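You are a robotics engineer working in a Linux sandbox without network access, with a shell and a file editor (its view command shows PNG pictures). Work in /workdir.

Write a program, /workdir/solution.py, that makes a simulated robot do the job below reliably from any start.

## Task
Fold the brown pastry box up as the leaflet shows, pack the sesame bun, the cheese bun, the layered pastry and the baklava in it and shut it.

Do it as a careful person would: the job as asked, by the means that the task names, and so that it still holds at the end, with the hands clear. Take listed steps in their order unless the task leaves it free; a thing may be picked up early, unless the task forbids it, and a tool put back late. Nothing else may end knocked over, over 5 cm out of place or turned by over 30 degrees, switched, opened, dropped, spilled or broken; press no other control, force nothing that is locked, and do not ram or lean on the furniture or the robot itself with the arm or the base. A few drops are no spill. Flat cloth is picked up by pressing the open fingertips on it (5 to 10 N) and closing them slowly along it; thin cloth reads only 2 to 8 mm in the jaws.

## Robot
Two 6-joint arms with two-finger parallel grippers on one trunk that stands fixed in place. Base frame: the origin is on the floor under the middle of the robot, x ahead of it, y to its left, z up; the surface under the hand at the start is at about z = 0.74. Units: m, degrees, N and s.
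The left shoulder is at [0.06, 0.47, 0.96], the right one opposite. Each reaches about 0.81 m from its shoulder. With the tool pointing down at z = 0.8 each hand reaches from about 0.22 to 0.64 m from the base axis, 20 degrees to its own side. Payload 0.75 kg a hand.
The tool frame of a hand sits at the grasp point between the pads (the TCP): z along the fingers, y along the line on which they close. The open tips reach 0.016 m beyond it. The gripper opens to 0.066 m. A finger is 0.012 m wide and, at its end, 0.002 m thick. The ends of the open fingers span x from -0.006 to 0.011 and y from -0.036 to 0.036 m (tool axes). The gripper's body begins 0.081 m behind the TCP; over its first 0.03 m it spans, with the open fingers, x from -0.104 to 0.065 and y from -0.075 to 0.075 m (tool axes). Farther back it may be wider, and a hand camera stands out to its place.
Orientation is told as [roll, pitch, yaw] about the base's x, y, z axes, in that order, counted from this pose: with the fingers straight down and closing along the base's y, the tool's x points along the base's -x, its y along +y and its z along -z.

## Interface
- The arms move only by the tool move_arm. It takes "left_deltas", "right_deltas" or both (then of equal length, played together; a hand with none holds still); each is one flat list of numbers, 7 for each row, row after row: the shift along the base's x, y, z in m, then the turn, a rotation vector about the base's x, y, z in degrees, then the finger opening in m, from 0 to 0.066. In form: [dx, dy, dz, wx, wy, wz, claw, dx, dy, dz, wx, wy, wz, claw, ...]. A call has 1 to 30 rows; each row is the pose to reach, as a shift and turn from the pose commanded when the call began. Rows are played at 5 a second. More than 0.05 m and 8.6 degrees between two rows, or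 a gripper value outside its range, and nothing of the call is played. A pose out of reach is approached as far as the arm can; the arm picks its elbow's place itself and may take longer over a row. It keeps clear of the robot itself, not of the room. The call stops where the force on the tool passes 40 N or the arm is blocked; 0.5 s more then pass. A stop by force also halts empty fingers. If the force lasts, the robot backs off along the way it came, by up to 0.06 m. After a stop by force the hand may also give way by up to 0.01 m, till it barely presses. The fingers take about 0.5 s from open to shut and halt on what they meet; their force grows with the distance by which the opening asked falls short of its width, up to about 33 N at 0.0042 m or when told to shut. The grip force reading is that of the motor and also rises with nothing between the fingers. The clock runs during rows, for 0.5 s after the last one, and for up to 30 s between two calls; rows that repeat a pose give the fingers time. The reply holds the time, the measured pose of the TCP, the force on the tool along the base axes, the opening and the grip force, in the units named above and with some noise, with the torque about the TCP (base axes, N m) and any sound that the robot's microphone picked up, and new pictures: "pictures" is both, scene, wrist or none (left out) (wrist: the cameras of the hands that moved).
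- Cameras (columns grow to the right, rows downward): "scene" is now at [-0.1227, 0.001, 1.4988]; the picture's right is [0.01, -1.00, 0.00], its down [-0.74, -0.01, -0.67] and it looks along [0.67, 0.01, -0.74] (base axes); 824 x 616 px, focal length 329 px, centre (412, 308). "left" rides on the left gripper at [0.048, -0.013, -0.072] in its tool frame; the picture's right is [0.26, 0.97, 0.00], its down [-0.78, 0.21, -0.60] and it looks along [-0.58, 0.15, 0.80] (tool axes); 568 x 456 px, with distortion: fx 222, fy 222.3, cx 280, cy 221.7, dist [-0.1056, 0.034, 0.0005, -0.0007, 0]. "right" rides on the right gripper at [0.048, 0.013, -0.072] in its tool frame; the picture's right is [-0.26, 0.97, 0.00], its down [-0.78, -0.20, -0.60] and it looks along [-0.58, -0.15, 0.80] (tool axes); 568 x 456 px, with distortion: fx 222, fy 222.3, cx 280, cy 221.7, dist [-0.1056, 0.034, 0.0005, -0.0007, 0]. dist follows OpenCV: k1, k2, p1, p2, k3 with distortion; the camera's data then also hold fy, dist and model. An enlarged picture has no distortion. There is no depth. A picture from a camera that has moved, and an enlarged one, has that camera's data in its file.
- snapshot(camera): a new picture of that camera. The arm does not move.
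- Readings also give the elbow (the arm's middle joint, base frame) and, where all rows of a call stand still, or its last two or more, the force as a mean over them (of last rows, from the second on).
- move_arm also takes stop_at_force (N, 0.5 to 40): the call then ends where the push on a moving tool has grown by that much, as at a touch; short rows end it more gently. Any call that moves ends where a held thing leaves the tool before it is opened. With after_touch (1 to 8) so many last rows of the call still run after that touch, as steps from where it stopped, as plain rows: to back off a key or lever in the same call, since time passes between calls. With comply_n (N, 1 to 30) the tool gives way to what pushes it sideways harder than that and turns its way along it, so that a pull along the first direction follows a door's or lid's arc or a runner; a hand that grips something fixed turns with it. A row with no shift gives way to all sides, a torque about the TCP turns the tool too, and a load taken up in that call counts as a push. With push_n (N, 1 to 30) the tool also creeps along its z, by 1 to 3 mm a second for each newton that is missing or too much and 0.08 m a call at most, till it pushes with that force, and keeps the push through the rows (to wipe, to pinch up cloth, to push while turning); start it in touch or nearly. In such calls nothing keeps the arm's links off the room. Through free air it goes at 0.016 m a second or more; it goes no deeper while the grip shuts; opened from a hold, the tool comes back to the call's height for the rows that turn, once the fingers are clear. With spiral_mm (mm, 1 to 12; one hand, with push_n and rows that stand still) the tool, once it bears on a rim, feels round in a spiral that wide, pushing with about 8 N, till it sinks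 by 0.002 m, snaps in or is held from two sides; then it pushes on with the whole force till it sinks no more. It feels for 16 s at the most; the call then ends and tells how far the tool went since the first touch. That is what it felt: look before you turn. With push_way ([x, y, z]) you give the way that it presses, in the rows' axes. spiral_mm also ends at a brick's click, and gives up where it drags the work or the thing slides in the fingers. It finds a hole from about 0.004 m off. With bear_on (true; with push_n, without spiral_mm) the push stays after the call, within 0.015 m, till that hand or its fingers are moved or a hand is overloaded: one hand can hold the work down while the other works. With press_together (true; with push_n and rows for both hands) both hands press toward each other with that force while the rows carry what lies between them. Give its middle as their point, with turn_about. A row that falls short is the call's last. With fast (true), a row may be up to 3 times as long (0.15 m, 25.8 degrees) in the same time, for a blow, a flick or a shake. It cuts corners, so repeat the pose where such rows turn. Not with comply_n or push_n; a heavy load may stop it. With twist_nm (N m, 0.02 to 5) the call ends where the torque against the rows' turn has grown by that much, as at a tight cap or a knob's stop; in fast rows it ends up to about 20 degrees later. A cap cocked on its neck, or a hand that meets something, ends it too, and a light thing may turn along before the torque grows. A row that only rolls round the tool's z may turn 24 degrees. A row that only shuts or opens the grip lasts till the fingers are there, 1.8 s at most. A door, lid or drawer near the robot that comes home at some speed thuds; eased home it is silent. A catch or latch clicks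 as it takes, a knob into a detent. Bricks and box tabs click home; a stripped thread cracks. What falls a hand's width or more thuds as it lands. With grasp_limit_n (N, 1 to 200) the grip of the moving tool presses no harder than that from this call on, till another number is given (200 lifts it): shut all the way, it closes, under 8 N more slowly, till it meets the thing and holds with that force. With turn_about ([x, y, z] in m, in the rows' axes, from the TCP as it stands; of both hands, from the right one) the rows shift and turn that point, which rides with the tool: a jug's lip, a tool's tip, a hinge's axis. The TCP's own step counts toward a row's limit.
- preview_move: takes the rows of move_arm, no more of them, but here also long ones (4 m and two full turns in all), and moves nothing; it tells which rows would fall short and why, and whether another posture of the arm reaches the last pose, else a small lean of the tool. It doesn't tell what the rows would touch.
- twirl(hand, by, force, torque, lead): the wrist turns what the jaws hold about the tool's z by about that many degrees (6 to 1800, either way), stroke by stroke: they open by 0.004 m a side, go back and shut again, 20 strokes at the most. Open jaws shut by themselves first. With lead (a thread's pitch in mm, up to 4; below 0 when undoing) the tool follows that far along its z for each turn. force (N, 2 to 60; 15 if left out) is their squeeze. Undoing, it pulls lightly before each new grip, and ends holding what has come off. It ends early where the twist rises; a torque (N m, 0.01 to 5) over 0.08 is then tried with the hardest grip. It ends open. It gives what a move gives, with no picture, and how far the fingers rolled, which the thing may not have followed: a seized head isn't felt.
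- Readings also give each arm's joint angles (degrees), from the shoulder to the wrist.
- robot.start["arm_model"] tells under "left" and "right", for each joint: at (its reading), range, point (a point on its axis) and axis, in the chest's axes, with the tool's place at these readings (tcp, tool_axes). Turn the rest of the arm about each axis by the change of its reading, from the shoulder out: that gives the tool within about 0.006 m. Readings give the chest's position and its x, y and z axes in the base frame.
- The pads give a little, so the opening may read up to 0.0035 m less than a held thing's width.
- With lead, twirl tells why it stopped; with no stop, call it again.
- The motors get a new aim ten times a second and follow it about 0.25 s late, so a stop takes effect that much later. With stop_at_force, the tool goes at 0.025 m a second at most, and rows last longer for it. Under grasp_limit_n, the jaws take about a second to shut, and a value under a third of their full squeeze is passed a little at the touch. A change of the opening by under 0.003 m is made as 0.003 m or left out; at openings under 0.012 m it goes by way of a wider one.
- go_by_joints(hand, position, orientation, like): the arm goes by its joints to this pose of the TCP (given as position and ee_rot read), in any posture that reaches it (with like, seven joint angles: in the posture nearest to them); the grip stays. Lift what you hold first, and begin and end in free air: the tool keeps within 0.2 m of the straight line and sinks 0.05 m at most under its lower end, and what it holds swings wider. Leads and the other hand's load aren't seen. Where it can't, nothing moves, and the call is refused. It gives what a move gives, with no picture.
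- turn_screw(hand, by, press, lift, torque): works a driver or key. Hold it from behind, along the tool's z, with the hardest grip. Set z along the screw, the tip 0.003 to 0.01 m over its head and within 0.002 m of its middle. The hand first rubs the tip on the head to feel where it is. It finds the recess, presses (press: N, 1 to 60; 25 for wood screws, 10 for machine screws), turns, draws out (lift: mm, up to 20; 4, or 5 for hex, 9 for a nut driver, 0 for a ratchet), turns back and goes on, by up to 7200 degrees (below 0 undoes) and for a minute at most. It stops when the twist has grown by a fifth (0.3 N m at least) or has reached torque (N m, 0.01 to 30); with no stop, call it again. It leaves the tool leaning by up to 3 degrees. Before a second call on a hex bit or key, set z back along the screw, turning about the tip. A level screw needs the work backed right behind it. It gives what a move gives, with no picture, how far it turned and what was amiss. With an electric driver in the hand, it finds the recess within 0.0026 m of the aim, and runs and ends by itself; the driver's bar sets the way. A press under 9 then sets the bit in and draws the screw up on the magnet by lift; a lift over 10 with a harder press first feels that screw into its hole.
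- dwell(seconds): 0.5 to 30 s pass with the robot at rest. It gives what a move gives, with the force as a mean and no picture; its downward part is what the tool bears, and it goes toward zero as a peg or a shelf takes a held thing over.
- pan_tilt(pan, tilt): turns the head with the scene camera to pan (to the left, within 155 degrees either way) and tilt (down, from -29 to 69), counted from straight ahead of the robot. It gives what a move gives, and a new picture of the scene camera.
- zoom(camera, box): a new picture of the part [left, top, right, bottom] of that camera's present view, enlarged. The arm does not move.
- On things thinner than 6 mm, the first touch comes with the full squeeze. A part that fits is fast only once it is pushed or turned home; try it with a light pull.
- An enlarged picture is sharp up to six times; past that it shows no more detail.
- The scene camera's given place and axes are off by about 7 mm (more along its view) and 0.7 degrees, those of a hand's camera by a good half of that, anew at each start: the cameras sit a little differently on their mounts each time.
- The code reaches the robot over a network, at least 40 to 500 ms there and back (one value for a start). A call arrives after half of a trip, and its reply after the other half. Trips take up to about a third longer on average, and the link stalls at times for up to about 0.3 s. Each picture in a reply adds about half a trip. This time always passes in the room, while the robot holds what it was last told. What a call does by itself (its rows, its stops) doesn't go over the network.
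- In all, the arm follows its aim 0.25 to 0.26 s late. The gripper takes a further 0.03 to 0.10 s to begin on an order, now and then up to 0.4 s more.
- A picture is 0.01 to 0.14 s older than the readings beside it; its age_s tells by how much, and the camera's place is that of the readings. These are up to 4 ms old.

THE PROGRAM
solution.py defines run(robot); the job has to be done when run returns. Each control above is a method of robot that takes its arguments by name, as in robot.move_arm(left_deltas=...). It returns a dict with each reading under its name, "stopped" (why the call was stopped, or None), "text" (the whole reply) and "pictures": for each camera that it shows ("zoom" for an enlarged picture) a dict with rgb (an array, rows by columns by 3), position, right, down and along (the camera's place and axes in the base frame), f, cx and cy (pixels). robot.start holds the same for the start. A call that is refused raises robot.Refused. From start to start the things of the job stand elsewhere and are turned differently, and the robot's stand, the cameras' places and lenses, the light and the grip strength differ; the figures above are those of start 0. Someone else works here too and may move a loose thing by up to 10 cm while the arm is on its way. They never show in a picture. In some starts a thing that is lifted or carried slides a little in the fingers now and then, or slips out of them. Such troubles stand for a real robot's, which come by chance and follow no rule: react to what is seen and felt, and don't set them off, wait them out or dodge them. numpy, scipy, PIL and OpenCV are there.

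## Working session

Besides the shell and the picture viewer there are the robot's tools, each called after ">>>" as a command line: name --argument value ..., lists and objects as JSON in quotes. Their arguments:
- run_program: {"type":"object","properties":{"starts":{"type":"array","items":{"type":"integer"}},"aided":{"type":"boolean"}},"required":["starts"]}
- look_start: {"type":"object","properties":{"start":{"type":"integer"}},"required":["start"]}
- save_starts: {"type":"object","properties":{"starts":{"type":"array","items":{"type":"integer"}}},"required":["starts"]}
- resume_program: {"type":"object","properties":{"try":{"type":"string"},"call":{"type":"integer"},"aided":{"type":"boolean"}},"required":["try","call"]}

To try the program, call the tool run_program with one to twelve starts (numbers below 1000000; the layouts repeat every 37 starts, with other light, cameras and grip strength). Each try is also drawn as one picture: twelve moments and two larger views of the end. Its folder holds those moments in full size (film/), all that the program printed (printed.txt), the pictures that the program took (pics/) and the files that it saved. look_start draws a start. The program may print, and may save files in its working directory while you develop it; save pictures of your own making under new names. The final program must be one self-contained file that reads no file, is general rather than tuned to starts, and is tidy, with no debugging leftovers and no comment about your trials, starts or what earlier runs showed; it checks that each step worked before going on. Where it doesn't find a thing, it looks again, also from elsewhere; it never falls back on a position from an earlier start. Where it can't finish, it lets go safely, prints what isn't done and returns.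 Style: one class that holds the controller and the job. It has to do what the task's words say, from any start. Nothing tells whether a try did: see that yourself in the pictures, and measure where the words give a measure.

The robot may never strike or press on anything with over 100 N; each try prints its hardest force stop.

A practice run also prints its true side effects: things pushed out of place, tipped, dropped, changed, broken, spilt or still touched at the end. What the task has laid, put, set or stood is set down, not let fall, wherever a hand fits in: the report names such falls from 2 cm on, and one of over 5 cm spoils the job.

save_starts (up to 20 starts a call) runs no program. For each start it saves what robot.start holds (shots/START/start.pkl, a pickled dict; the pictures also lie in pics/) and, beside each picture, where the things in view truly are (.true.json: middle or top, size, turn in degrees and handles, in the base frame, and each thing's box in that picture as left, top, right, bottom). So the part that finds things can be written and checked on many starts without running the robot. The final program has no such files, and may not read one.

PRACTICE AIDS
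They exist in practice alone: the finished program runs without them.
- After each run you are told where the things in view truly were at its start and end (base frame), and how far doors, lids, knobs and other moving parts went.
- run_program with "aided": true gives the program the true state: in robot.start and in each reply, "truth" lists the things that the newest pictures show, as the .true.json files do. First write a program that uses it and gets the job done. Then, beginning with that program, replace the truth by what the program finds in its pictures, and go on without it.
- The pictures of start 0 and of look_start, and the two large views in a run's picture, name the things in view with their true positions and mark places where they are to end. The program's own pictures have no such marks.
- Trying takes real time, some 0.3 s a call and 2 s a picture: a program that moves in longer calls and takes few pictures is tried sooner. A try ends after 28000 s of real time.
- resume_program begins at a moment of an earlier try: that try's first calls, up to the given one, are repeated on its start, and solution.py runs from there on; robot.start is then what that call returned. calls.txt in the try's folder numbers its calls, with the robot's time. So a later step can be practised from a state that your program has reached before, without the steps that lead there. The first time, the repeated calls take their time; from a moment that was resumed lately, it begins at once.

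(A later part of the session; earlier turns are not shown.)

```bash
cd /workdir && cat src/b_pastry.py
```

```text
# ---------------------------------------------------------------- pastries

PASTRY_BASE = 0.003                       # pan and card lift a pastry by about as much


def pastry_kind(name, width, length, height, domed):
    """A convex model: a dome on an oval or a block, with its length along y."""
    if domed:
        c, s = cos_sin(np.arange(0, 360, 15))
        rings = ((0.04, 0.71), (0.11, 0.93), (0.19, 1.0), (0.47, 0.95), (0.71, 0.81), (0.89, 0.58), (0.99, 0.25))
        points = np.vstack([np.c_[c * radius, s * radius, np.full(len(c), 2 * z)] for z, radius in rings])
    else:
        points = np.array([(x, y, z) for x in (-1, 1) for y in (-1, 1) for z in (0, 2)])
    return SimpleNamespace(name=name, width=width, length=length, height=height,
                           points=points * (width / 2, length / 2, height / 2) + PASTRY_BASE * Z)


BUN = pastry_kind("bun", 0.053, 0.069, 0.031, True)
LAYERED = pastry_kind("layered pastry", 0.046, 0.056, 0.027, False)
BAKLAVA = pastry_kind("baklava", 0.038, 0.048, 0.025, False)
PLACES_IN_BOX = ((BUN, vec(0.031, 0.029)), (BUN, vec(-0.031, -0.031)), (LAYERED, vec(-0.033, 0.039)), (BAKLAVA, vec(0.037, -0.037)))


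def colour_cast(view):
    """The tint of a camera, as it shows on the greyest parts of a wide picture."""
    colours = view.log[view.rgb[..., 1] > 70]
    order = np.argsort(yellowness(colours))
    grey = np.median(colours[order[len(order) // 50:len(order) // 10]], 0)
    return np.clip(grey - grey.mean(), -0.12, 0.12)


def pastry_edge_rating(inside, outside):
    """From 0 to 1: a pastry has a sharp outline and nothing grey within it, whereas its pan is grey."""
    warm_inside, warm_outside = (np.clip((yellowness(side) - 0.1) / 0.15, 0, 1) for side in (inside, outside))
    return warm_inside * (0.75 * np.tanh(contrast_of(inside - outside) / 0.3) + 0.25 * (1 - warm_outside))


def pastry_outline(view, kind, place, count=60):
    """Points along the outline that a pastry at (x, y, yaw, lift) shows to the view, and their directions."""
    points = apply(flat_pose(*place[:3]), kind.points) + place[3] * Z
    hull = cv2.convexHull(project(view, points).astype(np.float32), returnPoints=False)[:, 0]
    ring = points[np.r_[hull, hull[0]]]
    run = np.r_[0, np.cumsum(np.linalg.norm(np.diff(project(view, ring), axis=0), axis=1))]
    outline = np.column_stack([np.interp(np.linspace(0, run[-1], count, endpoint=False), run, column) for column in ring.T])
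    return outline, np.roll(outline, 1, 0) - np.roll(outline, -1, 0)


def pastry_match(view, kind, place):
    points, _ = pastry_outline(view, kind, place)
    outline = project(view, points)
    outward = (np.roll(outline, -1, 0) - np.roll(outline, 1, 0))[:, ::-1] * (1, -1)
    outward *= view.focal[0] / np.linalg.norm(points[0] - view.pose[:3, 3]) / (np.linalg.norm(outward, axis=1)[:, None] + 1e-9)
    offsets = outward * vec(0.0007, 0.0015, 0.003)[:, None, None]
    match = pastry_edge_rating(sample(view.log, outline - offsets), sample(view.log, outline + offsets))
    return np.where(sample(view.black, outline + offsets, 1) > 0.01, 0.35, match).mean()


def colours_on(view, place):
    grid = np.arange(-0.018, 0.018, 0.001)
    return top_view(view, view.log, place[0] + grid, place[1] + grid, 0.022 + place[3])


def shows_green(view, place):
    """The baklava alone has green in it."""
    log = colours_on(view, place)
    return ((log[..., 1] - log[..., 0] > 0.04) & (yellowness(log) > 0.2)).mean() > 0.015


def fit_pastry(view, kind, place):
    steps = np.diag([0.001, 0.001, 3, 0])[:3]
    for size in (3, 1):
        result = minimize(lambda change: -pastry_match(view, kind, place + change @ steps), NONE, method="Nelder-Mead",
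                          options=dict(initial_simplex=np.vstack([NONE, np.eye(3) * size]), xatol=0.2, fatol=0.002))
        place = place + result.x @ steps
    return SimpleNamespace(kind=kind, xy=place[:2], yaw=place[2], lift=place[3], match=-result.fun,
                           redness=np.mean(colours_on(view, place) @ vec(1, -1, 0)))


def find_pastries(view, middle, span, lift=0.0):
    """All that looks like a pastry within span of a point, the best first; lift is its height over the table."""
    maps, shifts = edge_maps(view, view.black, middle, span + 0.13, 0.002, pastry_edge_rating), np.arange(-span, span, 0.002)
    yaws, fits = np.arange(0, 180, 10), []
    for kind in (BUN, LAYERED, BAKLAVA):
        votes = np.array([edge_votes(maps, *pastry_outline(view, kind, (*middle[:2], yaw, lift)), shifts) for yaw in yaws])
        peaks = np.argwhere(votes == maximum_filter(votes, (7, 5, 5), mode="wrap"))
        peaks = peaks[np.argsort(-votes[tuple(peaks.T)])[:150]]
        places = [vec(middle[0] + shifts[i], middle[1] + shifts[j], yaws[k], lift) for k, i, j in peaks]
        places = [place for place in places if shows_green(view, place) == (kind is BAKLAVA)]
        places.sort(key=lambda place: -pastry_match(view, kind, place))
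        fits += [fit_pastry(view, kind, place) for place in places[:12]]
    found = []
    for fit in sorted(fits, key=lambda fit: -fit.match):
        if fit.match > 0.55 and all(np.linalg.norm(fit.xy - other.xy) > 0.035 for other in found):
            found.append(fit)
    return found


def find_again(view, pastry):
    """The pastry in a close view, also if it has come to lie on something; None if it is not there."""
    fits = []
    for lift in np.arange(0, 0.033, 0.004):
        if all(fit.match < 0.85 for fit in fits):
            fits += [fit for fit in find_pastries(view, pastry.xy, 0.035, lift) if fit.kind is pastry.kind]
    return max(fits, key=lambda fit: fit.match - 3 * fit.lift, default=None)
```

```bash
cd /workdir && cat src/c_ctrl.py
```

```text
class Setback(Exception):
    """A step did not go as planned."""


class PastryBoxJob:
    """Drives both arms in calibrated coordinates and does the job."""

    def __init__(self, robot):
        self.robot = robot
        self.reading = dict(robot.start)
        self.head = robot.start["pictures"][SCENE]
        self.joint_offset = {hand: np.zeros(6) for hand in MIRROR}
        self.mount = {camera: np.zeros(6) for camera in (LEFT, RIGHT, SCENE)}
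        self.box, self.folds, self.questions = None, np.zeros(PANEL_COUNT), ()
        self.room, self.edge, self.clicks, self.locked = None, None, 0, False
        self.packed, self.unfinished_carries = [], 0
        self.hands = {hand: SimpleNamespace(finger=0, lag=np.zeros(6), push=NONE) for hand in MIRROR}
        for hand, state in self.hands.items():
            self.take_up(hand)
            state.sent = state.sent[0], TOOL_DOWN

    # ------------------------------------------------------------ motion

    def call(self, control, **arguments):
        try:
            reply = getattr(self.robot, control)(**arguments)
        except self.robot.Refused as refusal:
            raise Setback(f"{control} was refused: {refusal}") from None
        self.reading.update(reply)
        self.clicks += sum(line.count("click") for line in reply["text"].splitlines() if "heard" in line)
        return reply

    def told_pose(self, hand):
        R = Rotation.from_euler("xyz", self.reading[hand + "_ee_rot"], degrees=True).as_matrix() @ TOOL_DOWN
        return np.array(self.reading[hand + "_position"]), R

    def joints(self, hand):
        coarse = np.radians(self.reading[hand + "_joint angles"])[[0, 1, 3, 4, 5, 6]]
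        q = inverse(hand, *self.told_pose(hand), coarse)
        return coarse if q is None else q

    def gap(self, hand):
        return self.reading[hand + "_grip_width"]

    def tip_in_tool(self, hand, gap):
        """The steered point: the end of one finger's inner face, or midway between the two."""
        return vec(TIP_X, self.hands[hand].finger * gap / 2, TIP_Z)

    def tip(self, hand):
        p, R = forward(hand, self.joints(hand) + self.joint_offset[hand])
        return p + R @ self.tip_in_tool(hand, self.gap(hand))

    def miss(self, hand):
        """How far the tip is from where it was sent."""
        return self.tip(hand) - self.hands[hand].p

    def steer_finger(self, hand, finger):
        state = self.hands[hand]
        state.p = state.p + state.R[:, 1] * (finger - state.finger) * state.gap / 2
        state.finger = finger

    def resting_command(self, hand):
        """The command that keeps the hand where it is; the robot falls back on it after a stop."""
        q = self.joints(hand)
        return forward(hand, q if self.pressing(hand) else q - 0.85 * sag(hand, q))

    def pressing(self, hand):
        return self.hands[hand].push[2] < -8

    def take_up(self, hand, sent=None):
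        """Goes on from where the hand is."""
        state = self.hands[hand]
        state.sent = sent or self.resting_command(hand)
        state.p, state.R = self.tip(hand), forward(hand, self.joints(hand) + self.joint_offset[hand])[1]
        state.q, state.gap, state.push = self.joints(hand), self.gap(hand), NONE

    def posture(self, hand, p, R, gap, near=None):
        """Joint readings that put the tip at p, None if the arm has none."""
        q = inverse(hand, p - R @ self.tip_in_tool(hand, gap), R, near)
        if q is None:
            return None
        q = q - self.joint_offset[hand]
        return q if ((q > JOINT_RANGE[:, 0]) & (q < JOINT_RANGE[:, 1])).all() else None

    def eased(self, hand, p, R, gap):
        """The orientation, leaned toward the shoulder if the arm cannot reach p otherwise."""
        axis = unit(np.cross(R[:, 2], p - shoulder(hand)))
        for angle in range(0, 40, 2):
            tried = turn(axis * angle) @ R
            if wrist_reach(hand, p, tried) < 0.595 and self.posture(hand, p, tried, gap) is not None:
                return tried
        return R

    def spread_out(self, paths, step, twist):
        """Fills the paths in with small steps, the same number for each hand."""
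        keys = ("p", "R", "gap", "push")
        rows = {hand: [{key: getattr(self.hands[hand], key) for key in keys}] for hand in paths}
        for k in range(max(map(len, paths.values()))):
            legs = {hand: (rows[hand][-1], {**rows[hand][-1], **path[min(k, len(path) - 1)]})
                    for hand, path in paths.items()}
            count = max(max(np.linalg.norm(b["p"] - a["p"]) / step, np.linalg.norm(turn_between(b["R"], a["R"])) / twist)
                        for a, b in legs.values())
            count = max(1, int(np.ceil(count - 1e-6)))
            for hand, (a, b) in legs.items():
                for share in np.arange(1, count + 1) / count:
                    row = {key: a[key] * (1 - share) + b[key] * share for key in ("p", "gap", "push")}
                    rows[hand].append({**row, "R": turn(turn_between(b["R"], a["R"]) * share) @ a["R"]})
        return {hand: path[1:] for hand, path in rows.items()}

    def commands(self, hand, rows):
        """Poses to command so that the soft joints reach the rows and press with the rows' push."""
        state, out = self.hands[hand], []
        last, lag = state.q, state.lag
        for row in rows:
            q = self.posture(hand, row["p"], row["R"], row["gap"], last)
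            if q is None or row["p"][2] < TABLE - 0.006:
                raise Setback(f"the {hand} hand cannot go to {np.round(row['p'], 3)}")
            lag, last = np.clip(lag + (q - last) / np.radians(0.25), -1, 1), q
            give = jacobian(hand, q, self.tip_in_tool(hand, row["gap"])).T @ row["push"] / JOINT_STIFFNESS
            droop = sag(hand, q)
            lead = (JOINT_FRICTION + FRICTION_PER_SAG * np.abs(droop)) * lag
            out.append((*forward(hand, q - droop + lead + give), row["gap"]))
        return out, dict(rows[-1], q=last, lag=lag)

    def move(self, paths, step=0.03, twist=7, hold=0, **options):
        """Moves the hands along lists of waypoints, each with any of p, R, gap and push, and stays hold rows."""
        paths = {hand: [path] if isinstance(path, dict) else path for hand, path in paths.items()}
        rows = {hand: path + path[-1:] * hold for hand, path in self.spread_out(paths, step, twist).items()}
        planned = {hand: self.commands(hand, path) for hand, path in rows.items()}
        reply = self.play([dict(zip(rows, poses)) for poses in zip(*(poses for poses, _ in planned.values()))], **options)
        for hand, (_, reached) in planned.items():
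            vars(self.hands[hand]).update(reached)
        return reply

    def within_limits(self, goals):
        """The commands with more of them in between wherever a step is longer than the robot allows."""
        rows = [{hand: self.hands[hand].sent for hand in goals[0]}]
        for goal in goals:
            legs = {hand: (p, R, goal[hand][0] - p, turn_between(goal[hand][1], R)) for hand, (p, R, *_) in rows[-1].items()}
            count = 1 + int(max(max(np.linalg.norm(leg[2]) / 0.048, np.linalg.norm(leg[3]) / 8.3) for leg in legs.values()))
            rows += [{hand: (p + shift * share, turn(twist * share) @ R, goal[hand][2])
                      for hand, (p, R, shift, twist) in legs.items()} for share in np.arange(1, count + 1) / count]
        return rows[1:]

    def play(self, goals, pictures=None, carrying=False, **options):
        """Sends the commands; card that slips from between the fingers halts the robot but is no reason to end."""
        while goals:
            goals = self.within_limits(goals)
            batch, goals = goals[:30], goals[30:]
            for hand in batch[0]:
                p0, R0 = self.hands[hand].sent
                options[hand + "_deltas"] = [float(x) for p, R, gap in (row[hand] for row in batch)
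                                             for x in (*(p - p0), *turn_between(R, R0), np.clip(gap, 0, FULL_GAP))]
            if pictures and not goals:
                options["pictures"] = pictures
            reply = self.call("move_arm", **options)
            slipped = re.search(r"row (\d+).*left the tool", reply["stopped"] or "")
            if slipped and not carrying:
                resting = {hand: (*state.sent, state.gap) for hand, state in self.hands.items()}
                goals = [{**resting, **row} for row in batch[int(slipped[1]) - 1:] + goals]
                for hand, state in self.hands.items():
                    state.sent = self.resting_command(hand)
            elif reply["stopped"]:
                for hand in MIRROR:
                    self.take_up(hand)
                raise Setback(f"the arm was stopped: {reply['stopped']}")
            else:
                for hand, (p, R, _) in batch[-1].items():
                    self.hands[hand].sent = p, R
                if max(map(float, re.findall(r"short by ([\d.]+) m", reply["text"])), default=0) > 0.008:
                    for hand in batch[-1]:
                        self.take_up(hand, self.hands[hand].sent)
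                    raise Setback("the arm fell short")
        return reply

    def settle(self, hand):
        """In free air: where the hand comes to rest shows how far the robot's commanded pose is from the one on record."""
        state = self.hands[hand]
        (p, R), (goal, axes) = self.told_pose(hand), forward(hand, state.q)
        gain = 1 if np.linalg.norm(p - goal) > 0.003 else 0.5
        state.sent = state.sent[0] + gain * (p - goal), turn(gain * turn_between(R, axes)) @ state.sent[1]

    def travel(self, goals, hold=1, **options):
        """Long moves through free air, evenly in the joints and never lower than their ends."""
        paths = {}
        for hand, goal in goals.items():
            state = self.hands[hand]
            goal = {"R": state.R, "gap": state.gap, **goal}
            q = self.posture(hand, goal["p"], goal["R"], goal["gap"])
            if q is None:
                raise Setback(f"the {hand} hand cannot reach {np.round(goal['p'], 3)}")
            paths[hand] = []
            count = 2 + int(np.abs(q - state.q).max() / np.radians(7))
            for share in np.arange(1, count + 1) / count:
                p, R = forward(hand, state.q + (q - state.q) * share + self.joint_offset[hand])
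                p = p + R @ self.tip_in_tool(hand, goal["gap"])
                p[2] = max(p[2], min(state.p[2], goal["p"][2]))
                paths[hand].append(dict(p=p, R=R, gap=goal["gap"], push=NONE))
        reply = self.move(paths, step=0.047, twist=8.2, hold=hold, **options)
        for hand in goals:
            self.settle(hand)
        return reply

    def clear_height(self, hand):
        """The height at which a hand passes over all that is on its side of the table."""
        card = card_points(self.box, self.folds) if self.box is not None else np.zeros((1, 3))
        near = card[:, 2] if hand == LEFT else card[card[:, 1] < card[:, 1].min() + 0.18, 2]
        return max(TABLE + 0.1, near.max() + 0.04)

    def lift(self, *hands):
        """Takes the hands straight up, with the jaws a little open so that no card comes along."""
        paths = {}
        for hand in hands:
            state = self.hands[hand]
            up, gap = vec(*state.p[:2], max(state.p[2], self.clear_height(hand))), max(state.gap, 0.012)
            paths[hand] = [dict(push=NONE), dict(p=up, R=self.eased(hand, up, state.R, gap), gap=gap)]
        self.move(paths)

    def park(self, *hands):
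        """Takes the hands out of the way and out of the head camera's view of the work."""
        spots = {hand: vec(0.3, -0.52 * MIRROR[hand], TABLE + 0.29) for hand in hands}
        hands = [hand for hand in hands if np.linalg.norm(self.hands[hand].p - spots[hand]) > 0.04]
        low = [hand for hand in hands if self.hands[hand].p[2] < self.clear_height(hand) - 0.005]
        if low:
            self.lift(*low)
        for hand in hands:
            self.steer_finger(hand, 0)
        if hands:
            self.travel({hand: dict(p=spots[hand], R=self.leaning(0, 0, 45, False)) for hand in hands})

    def let_go(self):
        """Frees both hands from whatever they hold or press on, the upper one first, and parks them."""
        for hand, state in sorted(self.hands.items(), key=lambda item: -item[1].p[2]):
            for back in (0.03, 0.0, 0.0):
                try:
                    if state.p[2] < self.clear_height(hand):
                        self.steer_finger(hand, 0)
                        opened = min(FULL_GAP, max(state.gap, self.gap(hand) + 0.014))
                        self.move({hand: [dict(push=NONE), dict(gap=opened), {}, dict(p=state.p - back * state.R[:, 2])]})
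                    self.park(hand)
                    break
                except Setback:
                    continue

    # ------------------------------------------------------------ the box's frame

    def at(self, x, y, z=0.0):
        return apply(self.box, vec(x, y, z))

    def way(self, x, y, z=0.0):
        return self.box[:3, :3] @ vec(x, y, z)

    def in_box(self, p):
        return (p - self.box[:3, 3]) @ self.box[:3, :3]

    def leaning(self, to_x, to_y, facing, in_box=True):
        """Tool orientation with the wrist leaning toward X and Y and the hand's camera facing a bearing."""
        c, s = cos_sin(facing)
        R = tool_axes(-vec(*np.tan(np.radians([to_x, to_y])), 1), vec(-s, c, 0))
        return self.box[:3, :3] @ R if in_box else R

    def reaching(self, hand, points, facing, lean=(0, 0), reach=0.575):
        """The orientation with the least added lean toward the shoulder that brings all points within reach."""
        toward = unit((shoulder(hand) - np.mean(points, 0))[:2]) @ self.box[:2, :2]
        for extra in np.arange(0, 0.7, 0.025):
            R = self.leaning(*np.degrees(np.arctan(np.tan(np.radians(lean)) + extra * toward)), facing)
            if wrist_reach(hand, np.array(points), R) < reach:
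                return R
        raise Setback(f"the box is out of the {hand} hand's reach")

    def tip_clearance(self, hand, R):
        """How far the lowest corner of the fingertip lies below the steered point."""
        finger = self.hands[hand].finger
        thickness = abs(R[2, 1]) if finger == 0 else max(0, -finger * R[2, 1])
        return abs(R[2, 0]) * TIP_HALF_WIDTH + thickness * TIP_THICKNESS

    # ------------------------------------------------------------ seeing

    def camera_pose(self, view, joint_offset, mount):
        pose = view.told @ nudge(mount)
        if view.camera == SCENE:
            return pose
        true, told = (rigid(*forward(view.camera, view.q + offset)[::-1]) for offset in (joint_offset, 0))
        return true @ np.linalg.inv(told) @ pose

    def view(self, camera, picture):
        view = make_view(picture)
        view.camera, view.q = camera, None if camera == SCENE else self.joints(camera)
        view.pose = self.camera_pose(view, self.joint_offset.get(camera), self.mount[camera])
        return view

    def hand_view(self, hand):
        return self.view(hand, self.call("snapshot", camera=hand)["pictures"][hand])

    def scene_view(self, points):
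        """An enlarged picture of the head camera that shows all the points."""
        head = self.view(SCENE, self.head)
        pixels, size = project(head, points), np.array(head.rgb.shape[1::-1])
        half = np.minimum(((pixels.max(0) - pixels.min(0)) / size).max() / 2 * size + 12, size / 2)
        middle = np.clip((pixels.max(0) + pixels.min(0)) / 2, half, size - half)
        window = [int(x) for x in (*(middle - half), *(middle + half))]
        return self.view(SCENE, self.call("zoom", camera=SCENE, box=window)["pictures"]["zoom"])

    def area_view(self, middle, span):
        return self.scene_view(np.array([(middle[0] + x, middle[1] + y, TABLE) for x in (-span, span) for y in (-span, span)]))

    def box_view(self, questions=()):
        states = [{}] + [states[k] for states in questions for k in (0, len(states) // 2, -1)]
        return self.scene_view(np.vstack([card_points(self.box, with_angles(self.folds, state)) for state in states]))

    def turn_head(self, pan=8, tilt=54):
        self.head = self.call("pan_tilt", pan=pan, tilt=tilt)["pictures"][SCENE]
        return self.view(SCENE, self.head)

    def find_blank(self):
        """Finds the flat blank anywhere on the table and returns a close view of it with the fit."""
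        for pan, tilt in ((8, 54), (25, 45), (-15, 45)):
            view = self.turn_head(pan, tilt)
            fits = [fit_box([view], pose, self.folds, (0.01, 0.01, 0.01, 0.5, 0.5, 3), reaches=(6, 4, 3, 3))
                    for pose in search_box(view, flat_pose(0.45, 0.1, 0), self.folds, 0.42, range(-90, 91, 2))]
            self.box = max(fits, key=lambda fit: fit.hits).pose
            view = self.box_view()
            fit = fit_box([view], self.box, self.folds, (0.02, 0.02, 0.02, 2, 2, 3))
            if fit.quality > 0.6:
                self.box = flat_pose(*place_of(fit.pose))
                return view, fit
        raise Setback("the flat box is not in sight")

    def look(self, *questions, hands=()):
        """Brings the box's place up to date, and its creases as far as they are asked about."""
        views = [self.box_view(questions)] + [self.hand_view(hand) for hand in hands]
        fit = fit_state(views, self.box, self.folds, questions)
        if fit.quality < 0.66:
            wide = self.area_view(self.at(0, 0.05), 0.4)
            models = [self.folds] + [sure_part(self.folds, questions)] * bool(questions)
            found = max((fit_on_table([wide], pose, model) for model in models
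                         for pose in search_box(wide, self.box, model, 0.15, range(-44, 45, 2))), key=lambda fit: fit.hits)
            if apart(found.pose, fit.pose) > 0.003:
                self.box = found.pose
                views[0] = self.box_view(questions)
                fit = max(fit, fit_state(views, self.box, self.folds, questions), key=lambda fit: fit.quality)
        if fit.quality < 0.45:
            raise Setback("the box is not in sight")
        self.box, self.folds = fit.pose, fit.folds
        return fit

    # ------------------------------------------------------------ calibration

    def calibrate(self):
        """Finds the joints' offsets and the cameras' places from pictures of the blank in several postures."""
        postures = {LEFT: [(0, 0, 90), (-25, 0, 45), (20, 0, 0), (0, 30, -30), (0, 0, -90), (0, -20, 10)],
                    RIGHT: [(-10, -25, 90), (0, -5, 80), (-30, -10, 55), (-20, -35, 35), (15, -20, 5), (-5, -30, -25)]}
        self.park(LEFT, RIGHT)
        view, fit = self.find_blank()
        shots = [self.measure_shot(view, fit)]
        for hand, over in ((LEFT, -0.03), (RIGHT, -0.13)):
            for to_x, to_y, facing in postures[hand]:
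                R, p = self.leaning(to_x, to_y, facing, False), self.at(0, over, 0.13)
                p[0] = np.clip(p[0], 0.33, 0.40)
                while wrist_reach(hand, p, R) > 0.575:
                    p[1] -= 0.01 * MIRROR[hand]
                reply = self.travel({hand: dict(p=p, R=R, gap=FULL_GAP)}, hold=2, pictures="wrist")
                view = self.view(hand, reply["pictures"][hand])
                fit = self.fit_loosely(view, self.tip(hand))
                if fit.quality > 0.74 and fit.hits > 60:
                    shots.append(self.measure_shot(view, fit))
                    self.solve_calibration(shots)
            self.park(hand)
            if sum(shot.view.camera == hand for shot in shots) < 4:
                raise Setback(f"the {hand} hand's camera does not see the flat box")
            before = self.box
            self.look()
            if apart(before, self.box) > 0.006:
                raise Setback("the flat box has been moved")
        head = self.view(SCENE, self.head)
        self.room, self.edge = free_room(head, self.box), front_edge(head)

    def fit_loosely(self, view, tip):
        """Fits the blank to a picture of a hand whose pose may be some degrees and centimetres off."""
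        best, places = None, [self.box] + search_box(view, self.box, self.folds, 0.05, range(-8, 9, 2))
        tilts = [turn(sign * 3 * axis) for axis in (X, Y, Z) for sign in (1, -1)]
        for start in places + [rigid(tilt, tip - tilt @ tip) @ place for tilt in tilts for place in places[:2]]:
            fit = fit_box([view], start, self.folds, (0.02, 0.02, 0.02, 6, 6, 6), reaches=(20, 14, 10, 7, 5, 3, 3))
            if best is None or fit.hits > best.hits:
                best = fit
            if best.quality > 0.9:
                break
        return best

    @staticmethod
    def measure_shot(view, fit):
        """The blank's pose before the camera, with weights that allow for what the model leaves out."""
        lever = np.radians(np.cross(np.eye(3), fit.pose[:3, 3] - view.pose[:3, 3]).T)
        carry = np.block([[np.eye(3), lever], [np.zeros((3, 3)), np.eye(3)]])
        covariance = fit.covariance + carry @ np.diag([0.0004] * 3 + [0.1 * (view.camera != SCENE)] * 3) ** 2 @ carry.T
        return SimpleNamespace(view=view, seen=fit.pose, then=view.pose, weights=np.linalg.inv(np.linalg.cholesky(covariance)))

    def solve_calibration(self, shots):
        joint_spread = np.radians([0.6, 0.8, 0.8, 2.2, 2.2, 2.2])
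        hand_spread, scene_spread = [0.003] * 3 + [0.35] * 3, [0.006, 0.006, 0.01, 0.6, 0.6, 0.6]
        spread = np.r_[joint_spread, joint_spread, hand_spread, hand_spread, scene_spread]

        def unpack(x):
            parts = (x[:30] * spread).reshape(5, 6)
            return (dict(zip((LEFT, RIGHT), parts)), dict(zip((LEFT, RIGHT, SCENE), parts[2:])),
                    self.box @ nudge(vec(x[30] / 100, x[31] / 100, 0, 0, 0, x[32])))

        def misfit(x):
            offsets, mounts, box = unpack(x)
            out = [x[:30]]
            for shot in shots:
                camera = shot.view.camera
                seen = shot.then @ np.linalg.inv(self.camera_pose(shot.view, offsets.get(camera), mounts[camera])) @ box
                out.append(shot.weights @ np.r_[seen[:3, 3] - shot.seen[:3, 3], turn_between(seen[:3, :3], shot.seen[:3, :3])])
            return np.concatenate(out)

        solution = least_squares(misfit, np.zeros(33), loss="soft_l1", f_scale=2)
        self.joint_offset, self.mount, self.box = unpack(solution.x)
        for hand, state in self.hands.items():
            self.take_up(hand, state.sent)
        return solution
```

```bash
cd /workdir && sed -n 1,380p src/d_job.py
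```

```text
    # ------------------------------------------------------------ holding and sliding the box

    def hover(self, hand, p, R, gap, finger=0, watch=False):
        """Brings the tip to p from above; with watch, only if the box is still where it was."""
        height = self.clear_height(hand)
        if self.hands[hand].p[2] < height - 0.005:
            self.lift(hand)
        self.steer_finger(hand, finger)
        above = vec(p[0], p[1], max(p[2], height))
        self.travel({hand: dict(p=above, R=self.eased(hand, above, R, gap), gap=gap)})
        if watch:
            self.confirm_box()
        self.move({hand: dict(p=p, R=self.eased(hand, p, R, gap))})
        if p[2] < height - 0.01 and np.linalg.norm(self.miss(hand)) > 0.01:
            raise Setback(f"the {hand} hand has met something on its way down")

    def confirm_box(self):
        before = self.box
        self.look()
        if apart(before, self.box) > 0.008:
            raise Setback("the box has been moved")

    def press_down(self, hand, x, y, R, force, gap=0.0, height=CARD):
        """Sets the fingertips on the card and leaves them pressing."""
        self.steer_finger(hand, 0)
        spot = self.at(x, y, height + self.tip_clearance(hand, R))
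        self.hover(hand, spot + 0.014 * Z, R, gap, watch=True)
        self.move({hand: [dict(p=spot), dict(push=-force / 2 * Z), dict(push=-force * Z)]}, step=0.005)
        excess, state = self.reading[hand + "_ft_force"][2] - force - 8, self.hands[hand]
        if excess > 3:
            state.sent = state.sent[0] - excess / STIFFEST * Z, state.sent[1]
            self.move({hand: {}})

    def crowding(self, place, spare):
        """How deep the box at (x, y, yaw), with further points that need room, would reach into other things."""
        points = apply(flat_pose(*place), np.vstack([card_points(np.eye(4), self.folds)[::2], *spare]))
        return np.maximum(0.012 - room_at(self.room, points), 0).max()

    def station(self, xs, ys, spare=(), inset=0.045):
        """The free place that is nearest to the first x and y, within the bounds that follow and well on the table."""
        xs = np.maximum(xs, self.edge + inset)
        places = [vec(x, y, 0) for x in np.arange(xs[1], xs[2] + 0.001, 0.005) for y in np.arange(ys[1], ys[2] + 0.001, 0.005)]
        return min(places, key=lambda place: 8 * self.crowding(place, spare) + np.hypot(place[0] - xs[0], place[1] - ys[0]))

    def route(self, goal):
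        """Motions of the box step by step to a goal, on a way bent round what is in between."""
        start = place_of(self.box)
        shares = np.linspace(0, 1, 3 + int(apart(self.box, flat_pose(*goal)) / 0.025))[1:, None]
        routes = [(start + (goal - start) * shares + vec(x, y, 0) * np.sin(np.pi * shares), np.hypot(x, y))
                  for x in (0, -0.03, 0.03) for y in (0, -0.02, 0.02, 0.04)]
        places = min(routes, key=lambda route: np.mean([self.crowding(place, ()) for place in route[0]]) + route[1] / 40)[0]
        return [flat_pose(*place) @ np.linalg.inv(self.box) for place in places]

    def dragging_track(self, first, goal):
        return [first] + [first + CREEP * (apply(motion, first) - first) for motion in self.route(goal)]

    def dragging_spot(self, hand, goal):
        """Where and how a fingertip presses on the flat blank to drag it; None if the arm does not reach that far."""
        y = 0.18 if hand == LEFT else -0.168
        x = np.clip(0.36 - self.at(0, y)[0], -0.04, 0.055)
        try:
            return x, y, self.reaching(hand, self.dragging_track(self.at(x, y), goal), 45 if hand == LEFT else 20, reach=0.58)
        except Setback:
            return None

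    def drag(self, goal, force=9):
        """It takes both hands to turn the flat blank; the left one alone can only draw it nearer."""
        start = place_of(self.box)
        goal = start + (goal - start) * min(1, 0.11 / apart(self.box, flat_pose(*goal)))
        spots = {hand: spot for hand in MIRROR for spot in [self.dragging_spot(hand, goal)] if spot}
        if len(spots) < 2:
            goal[2] = start[2]
        paths = {}
        for hand, spot in spots.items():
            self.press_down(hand, *spot, force)
        for hand in spots:
            track = self.dragging_track(self.hands[hand].p, goal)
            paths[hand] = [dict(p=b, push=force * (0.45 * unit(b - a) - Z)) for a, b in zip(track, track[1:])]
            paths[hand].append(dict(push=-force * Z))
        self.move(paths, step=0.04)
        self.box = flat_pose(*goal)
        self.lift(*spots)

    def grip_wall(self, p, R, force=20):
        self.hover(LEFT, p, R, 0.026, watch=True)
        self.move({LEFT: dict(gap=0.0)}, hold=5, grasp_limit_n=force)

    def release_wall(self):
        self.move({LEFT: [dict(push=NONE), dict(gap=0.026), {}]}, hold=1)
        self.park(LEFT)

    def lead(self, goal):
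        """Slides the box by one of its standing sides."""
        self.park(RIGHT)
        e, state = -1 if self.folds[SIDE[-1]] > 75 and self.box[0, 3] > 0.44 else 1, self.hands[LEFT]
        spot = self.at(e * (SIDE_X + 0.04 * cos_sin(self.folds[SIDE[e]])[0]), 0, 0.04)
        self.grip_wall(spot, self.eased(LEFT, spot, self.leaning(0, 0, 90), 0))
        self.move({LEFT: [dict(p=apply(motion, state.p), R=motion[:3, :3] @ state.R) for motion in self.route(goal)]},
                  step=0.015, twist=4, hold=2)
        self.box = flat_pose(*goal)
        self.release_wall()

    def bring_to(self, goal, slack=0.012):
        """Slides the box to a place unless it is there already."""
        for _ in range(7):
            if apart(self.box, flat_pose(*goal)) < slack:
                return
            if self.folds[SIDE[1]] > 75:
                self.lead(goal)
            else:
                self.drag(goal)
            self.look()
        if apart(self.box, flat_pose(*goal)) > 2 * slack:
            raise Setback("the box does not slide to where it is needed")

    def hold_floor(self):
        """Presses on the floor between the raised sides, with the left hand leaning away from the right one."""
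        if not self.pressing(LEFT) or np.linalg.norm(self.in_box(self.tip(LEFT)) - vec(0, 0.026, 0)) > 0.011:
            self.press_down(LEFT, 0, 0.026, self.leaning(10, 22, 90), 18)
            self.look()

    def until(self, done, action, tries, trouble):
        """Repeats an action, which ends with a look at its outcome, until it is done."""
        for _ in range(tries):
            if done():
                return
            try:
                action()
            except Setback as setback:
                print(f"Starting over, as {setback}.")
                self.let_go()
                self.take_stock()
        if not done():
            raise Setback(trouble)

    def take_stock(self):
        """Looks at the box after a step was broken off, with the creases in question that were being folded."""
        if self.room is not None:
            self.look(*self.questions)

    def check(self, *hands):
        """Parks the hands and looks at the creases that are being folded."""
        self.park(*hands)
        self.look(*self.questions)

    # ------------------------------------------------------------ sides and ears

    def tipped(self, p, R, hinge, out, tilt):
        """A grip that is given in the box's frame, once the floor is tipped about one of its creases."""
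        turned = turn(tilt * np.cross(Z, out))
        return dict(p=self.at(*(hinge + turned @ (p - hinge))), R=self.box[:3, :3] @ turned @ R)

    def expect_grip(self, least):
        if self.gap(LEFT) < least:
            raise Setback("the box has slipped out of the jaws")

    def crease_by_tipping(self, panel, hinge, out, spot, lean, R):
        """The right hand keeps a flat panel on the table while the left one tips the floor up by the far side."""
        self.park(RIGHT)
        grip = vec(SIDE_X + 0.04 * cos_sin(self.folds[SIDE[1]])[0], 0.05, 0.04), R
        self.grip_wall(**self.tipped(*grip, hinge, out, 0))
        self.press_down(RIGHT, *spot, self.leaning(*lean, -90), 20)
        self.move({LEFT: [self.tipped(*grip, hinge - 0.002 * out, out, tilt) for tilt in range(5, 51, 5)]}, hold=20)
        self.expect_grip(0.0008)
        self.move({LEFT: [self.tipped(*grip, hinge, out, tilt) for tilt in range(45, 19, -5)]})
        self.move({RIGHT: [dict(push=NONE), dict(p=self.hands[RIGHT].p - 0.08 * self.hands[RIGHT].R[:, 2])]})
        self.move({LEFT: [self.tipped(*grip, hinge, out, tilt) for tilt in (15, 10, 6, 3, 0)]})
        self.release_wall()
        self.folds[panel] = 20
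        self.check(RIGHT)

    def pry(self, e, y, force):
        """Pushes one open finger against the edge of a low side and lifts the edge by friction."""
        R, inward, length = self.leaning(e * 8, 0, 90), self.way(-e, 0), 0.0535
        finger, rest = -int(np.sign(R[:, 1] @ inward)), max(self.folds[SIDE[e]], 0)
        self.steer_finger(LEFT, finger)
        c0, s0 = cos_sin(rest)
        below = min(length * s0, 0.012)
        down = -5 * Z if below < 0.012 else NONE
        edge = self.at(e * (SIDE_X + length * c0 - 0.14 * below), y, length * s0 - below + self.tip_clearance(LEFT, R))
        self.hover(LEFT, edge - inward * 0.01 + 0.014 * Z, R, FULL_GAP, finger)
        holding = self.hands[RIGHT].push
        self.move({LEFT: [dict(p=edge - inward * 0.01), dict(push=down), dict(p=edge),
                          dict(push=inward * force / 2 + down), dict(push=inward * force + 0.8 * down)],
                   RIGHT: [{}, {}, {}, dict(push=holding - inward * force / 4), dict(push=holding - inward * force / 2)]},
                  step=0.005)
        start = self.tip(LEFT)
        arc = [dict(p=start, push=force * inward)]
        for k, (c, s) in enumerate(zip(*cos_sin(np.linspace(rest, min(rest + 40, 55), 9)[1:]))):
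            arc.append(dict(p=start + length * ((c0 - c) * inward + (s - s0) * Z), push=np.interp(k, (3, 7), (force, 6)) * inward))
        self.move({LEFT: arc, RIGHT: [{}] * 6 + [dict(push=holding)]}, hold=1)
        if self.miss(LEFT) @ inward < 0.009:
            return True
        self.move({LEFT: [dict(push=NONE), dict(p=edge - inward * 0.012 + 0.05 * Z)]})
        self.lift(LEFT)
        self.look(angles_of(SIDE[e], 0, 45), hands=[LEFT])
        return False

    def behind(self, hinge, out, radius, angle, force=2.0):
        """A fingertip behind a panel that it pushes over, round a crease of the floor."""
        c, s = cos_sin(angle)
        along, normal = c * out + s * Z, c * Z - s * out
        return dict(p=self.at(*(hinge + along * radius + (Z - normal) * CARD / 2)), push=force * self.way(*normal))

    def raise_side(self, e):
        """Folds a side nearly flat onto the floor, since the crease gives back two fifths of it."""
        self.questions = angles_of(SIDE[e], 0, 114), angles_of(EAR[e, 1], -69, 30), angles_of(EAR[e, -1], -69, 30)
        flat = self.folds[SIDE[e]] < 14
        if e > 0:
            self.bring_to(self.station((0.355, 0.33, 0.37), (0.17, 0.16, 0.195), [vec(0.16, 0, 0)]))
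        else:
            self.bring_to(self.station((0.4, 0.385, 0.41), (0.165, 0.15, 0.185), inset=0.135 if flat else 0.045), 0.008)
        if e < 0 and flat:
            return self.crease_by_tipping(SIDE[e], -SIDE_X * X, -X, (-0.107, -0.05), (-4, -30), self.leaning(0, 0, -90, False))
        self.park(LEFT)
        x, y, lean = (-0.018, -0.04, (0, -32)) if e > 0 else (0.018, -0.075, (-5, -32))
        y = max(y - 1.3 * max(wrist_reach(RIGHT, self.at(x, y), self.leaning(*lean, 0)) - 0.579, 0), -0.086)
        self.press_down(RIGHT, x, y, self.reaching(RIGHT, [self.at(x, y)], 0, lean, 0.583), 22)
        self.look()
        hinge, out, rest = vec(e * SIDE_X, 0.005, 0), e * X, self.folds[SIDE[e]]
        if rest > 45:
            R = self.leaning(e * 8, 0, 90)
            spot = hinge + out * (WALL * max(cos_sin(rest)[0], 0.2) + 0.014) + Z * max(0.006, 0.044 * cos_sin(rest - 25)[1])
            self.hover(LEFT, self.at(*spot), R, 0.06, int(np.sign(R[:, 1] @ self.way(*out))))
        elif not any(self.pry(e, hinge[1], np.interp(self.folds[SIDE[e]], (12, 20), (force, 6))) for force in (16, 18, 18, 18)):
            raise Setback("the side could not be lifted")
        path = [dict(self.behind(hinge + 0.02 * share * Y, out, 0.044, angle), gap=0.06 - 0.04 * share)
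                for angle in np.linspace(max(rest, 52), 136, 10) for share in [np.interp(angle, (55, 110), (0, 1))]]
        hinge = hinge + 0.02 * Y
        path += [self.behind(hinge, out, 0.044, angle, force) for angle, force in ((143, 6), (150, 10), (150, 10), (157, 13))]
        self.move({LEFT: path}, hold=2)
        ears_yield = self.miss(LEFT)[2] < 0.005
        self.move({LEFT: self.behind(hinge, out, 0.044, 163, 16) if ears_yield else {}}, hold=20)
        self.move({LEFT: [self.behind(hinge, out, 0.046, angle, 0) for angle in (150, 135, 120, 105, 90, 78)]})
        self.folds[[SIDE[e], EAR[e, 1], EAR[e, -1]]] = 94, -40, -40
        self.check(LEFT, RIGHT)

    def raise_sides(self):
        for e in (1, -1):
            self.until(lambda: self.folds[SIDE[e]] > 86, lambda: self.raise_side(e), 8, "a side does not stay up")

    def on_panel(self, panel, angles, point, along, normal):
        """Tip and tool for jaws that straddle a panel at a point, all given in the flat blank."""
        T = panel_poses(self.box, with_angles(self.folds, angles))[panel]
        return dict(p=apply(T, point), R=T[:3, :3] @ tool_axes(along, normal))

    def on_ear(self, e, f, angle, side=94):
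        """Jaws that straddle an ear from above; the hand's camera swings round the far side."""
        c, s = cos_sin(np.interp(angle, (60, 100), (24, 0)) if f < 0 else 0)
        return self.on_panel(EAR[e, f], {EAR[e, f]: angle, SIDE[e]: side}, vec(e * 0.118, f * 0.125, 0), vec(-e * c, f * s, 0), -f * Z)

    def fold_ear(self, e, f):
        self.questions = angles_of(SIDE[e], 69, 108), angles_of(EAR[e, f], -69, 114)
        if not self.pressing(RIGHT):
            self.bring_to(self.station((0.395, 0.355, 0.4), (0.175, 0.17, 0.215), [vec(0.13, 0, 0)]), 0.018)
            self.park(LEFT)
            self.press_down(RIGHT, 0, -0.19, self.leaning(0, -28, -90), 16, 0.05)
            self.look()
        rest, top = self.folds[EAR[e, f]], 158 if f > 0 else 154
        start = max(rest, -15)
        grip, spot = self.on_ear(e, f, start), self.on_ear(e, f, rest, self.folds[SIDE[e]])["p"]
        self.hover(LEFT, spot + 0.04 * Z, grip["R"], 0.045)
        self.move({LEFT: [dict(p=spot), dict(p=grip["p"], gap=0.0)]}, step=0.015, hold=4, grasp_limit_n=12)
        self.move({LEFT: [self.on_ear(e, f, angle) for angle in np.linspace(start, top, 23)[1:]]}, twist=8.2, hold=12)
        back = [self.on_ear(e, f, angle) for angle in np.linspace(top, 0.56 * top, 10)[1:]]
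        self.move({LEFT: back + [dict(gap=0.02), {}, dict(p=back[-1]["p"] + 0.07 * Z)]}, twist=8.2)
        self.folds[EAR[e, f]] = 0.56 * top
        self.check(LEFT)

    def fold_ears(self):
        for e, f in ((1, 1), (-1, 1), (1, -1), (-1, -1)):
            self.until(lambda: self.folds[EAR[e, f]] > 76, lambda: self.fold_ear(e, f), 4, "an ear does not stay in")
        self.park(RIGHT)

    # ------------------------------------------------------------ front wall

    def across_front(self, outward, sideways=0):
        """Tool that closes across the front wall, leaning out from the wall and along it."""
        return self.box[:3, :3] @ turn(outward * X) @ turn(sideways * Y) @ self.leaning(0, 0, 0, False)

    def crease_front_wall(self):
        self.questions = [front_angles(np.arange(0, 60, 1.5), ((0, 0), (5, 5)))]
        self.bring_to(self.station((0.35, 0.335, 0.36), (0.145, 0.125, 0.165)), 0.014)
        self.crease_by_tipping(FRONT, -END_Y * Y, -Y, (-0.015, -0.118), (0, -30), self.leaning(0, 30, 90, False))

    def roll_pose(self, front, over, lean, reach=0.038, lowest=None):
        """One fingertip on the inner wall, the other on the front wall or else wide open, at a height that keeps it off the table."""
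        top, (c, s) = min(0.8 * over, 90), cos_sin(front)
        folds = with_angles(self.folds, {FRONT: front, TOP: top, INNER: over - top})
        p = apply(panel_poses(np.eye(4), folds)[INNER], vec(0, -0.152 - reach, -CARD / 2))
        if lowest is None:
            gap = (CARD / 2 + (p[1] + END_Y) * s + (p[2] - CARD / 2) * c) / cos_sin(front + lean)[1]
        else:
            gap = max(1.6 * (p[2] - lowest), 0.012)
        inward = np.interp(over, (20, 75, 125, 155), (0, 7, 7, 0)) * np.interp(front, (50, 88), (0.2, 1))
        return dict(p=self.at(*p), R=self.across_front(lean, np.interp(lean, (0, 30), (-32, 0))), gap=min(gap, 0.064),
                    push=self.way(0, inward, -np.interp(over, (20, 60, 125, 165), (0, 3, 3, 0))))

    def braced(self, path):
        """The right hand's path, while the left one keeps the floor from giving way to it."""
        return {RIGHT: path, LEFT: [dict(push=vec(*-row["push"][:2] / 2, self.hands[LEFT].push[2])) for row in path]}

    def stand_front_wall_up(self):
        """A straight inner wall takes the front wall along; with a creased one, the other finger has to stand it up.

        Gives the angle by which the inner wall is rolled over afterwards.
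        """
        front, over = self.folds[FRONT] - np.interp(self.folds[FRONT], (20, 55), (12, 0)), self.folds[TOP] + self.folds[INNER]
        if over < 25:
            path = [self.roll_pose(angle, 12, 35, np.interp(angle - front, (0, 24), (0.046, 0.04)), 0.034)
                    for angle in (*np.arange(front, 84, 8), 88)]
        else:
            path = [self.roll_pose(*angles, 40, lowest=0.012) for angles in ((front, min(over, 160 - front)), (54, 106))]
            path += [self.roll_pose(angle, 160 - angle, 40) for angle in (54, 54, 62, 70, 78, 84, 89)]
        self.hover(RIGHT, path[0]["p"] + self.way(0, -0.022, 0.005 * (over >= 25)), path[0]["R"], path[0]["gap"], 1)
        self.move(self.braced(path), step=0.015)
        if self.miss(RIGHT)[2] > 0.012:
            raise Setback("a fingertip has caught on the front wall")
        return 12 if over < 25 else 71

    def roll_inner_wall(self):
        """Raises the front wall, rolls the inner wall over the ears and squeezes the two together."""
        self.bring_to(self.station((0.35, 0.335, 0.36), (0.145, 0.125, 0.165)), 0.016)
        self.hold_floor()
        over = self.stand_front_wall_up()
        stages = ((35, 35, 0.039, 0.012), (55, 34, 0.038, 0.012), (75, 32), (90, 26), (105, 18), (120, 10), (135, 5, 0.039),
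                  (150, 2, 0.04), (160, 0, 0.04), (170, 0), (180, 0, 0.034))
        path = [self.roll_pose(90, *stage) for stage in stages if stage[0] > over + 5 for _ in range(1 + (stage[0] >= 120))]
        self.move(self.braced(path), step=0.01, twist=6, grasp_limit_n=200)
        self.move({RIGHT: dict(gap=0.004)}, hold=5)
        if self.gap(RIGHT) < 0.0125 and self.miss(RIGHT)[2] < 0.01:
            self.steer_finger(RIGHT, 0)
            self.move({RIGHT: dict(p=self.tip(RIGHT), gap=0.009)}, hold=3)
            self.draw_down(RIGHT)
            self.folds[[FRONT, TOP, INNER]] = 90, 78, 101
        self.leave_front_wall(RIGHT)

    def draw_down(self, hand):
        """With the lightest grip that keeps it shut, the jaws slide down the rolled wall and take the inner wall along."""
        for force in (7, 10, 13, 17):
            self.move({hand: dict(gap=0.0)}, hold=4, grasp_limit_n=force)
            if self.gap(hand) < 0.0094:
                break
        self.move({hand: dict(p=vec(*self.hands[hand].p[:2], TABLE + 0.013), push=-(force + 5) * Z)}, step=0.003, hold=2)

    def leave_front_wall(self, hand):
        """Opens the jaws so far that an inner wall that springs out does not catch on them."""
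        self.steer_finger(hand, 0)
        held = self.hands[hand].p
        self.move({hand: [dict(push=NONE), dict(gap=0.014, p=held), {}, {}, dict(gap=0.05, p=held + self.way(0, 0.001, 0.006)), {}]})
        self.lift(hand)
        self.check(LEFT, RIGHT)

    def seat_tabs(self):
        """Presses on the wall's top, which squares it and drives the tabs home; if they do not click, squeezes the wall again."""
        self.folds[[FRONT, TOP, INNER]] = 90
        self.press_down(RIGHT, 0, -0.082, self.leaning(0, -30, -90), 15, 0.06, height=WALL + CARD)
        self.move({RIGHT: [dict(push=-force * Z) for force in (20, 20, 24, 24, 28)]}, hold=5)
        self.check(RIGHT)
        self.locked = self.clicks >= 2
        if not self.locked and self.folds[FRONT] > 80:
            self.hover(LEFT, self.at(0, -0.088, 0.022), self.across_front(0), 0.026, watch=True)
            self.draw_down(LEFT)
            self.leave_front_wall(LEFT)

    def work_on_front_wall(self):
        sprung = front_angles(range(15, 76, 3), [(top, inner) for top in (5, 30, 55) for inner in range(5, 80, 10)])
        self.questions = [sprung + front_angles((87, 90), ((75, 104), (90, 90)))]
        if self.folds[FRONT] < 15:
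            self.crease_front_wall()
        elif self.folds[FRONT] < 80 and self.clicks < 2:
            self.roll_inner_wall()
        else:
            self.seat_tabs()

    def build_front_wall(self):
        self.until(lambda: self.locked, self.work_on_front_wall, 10, "the front wall does not lock")
        self.folds[[FRONT, TOP, INNER, *SIDE.values()]] = 90
```

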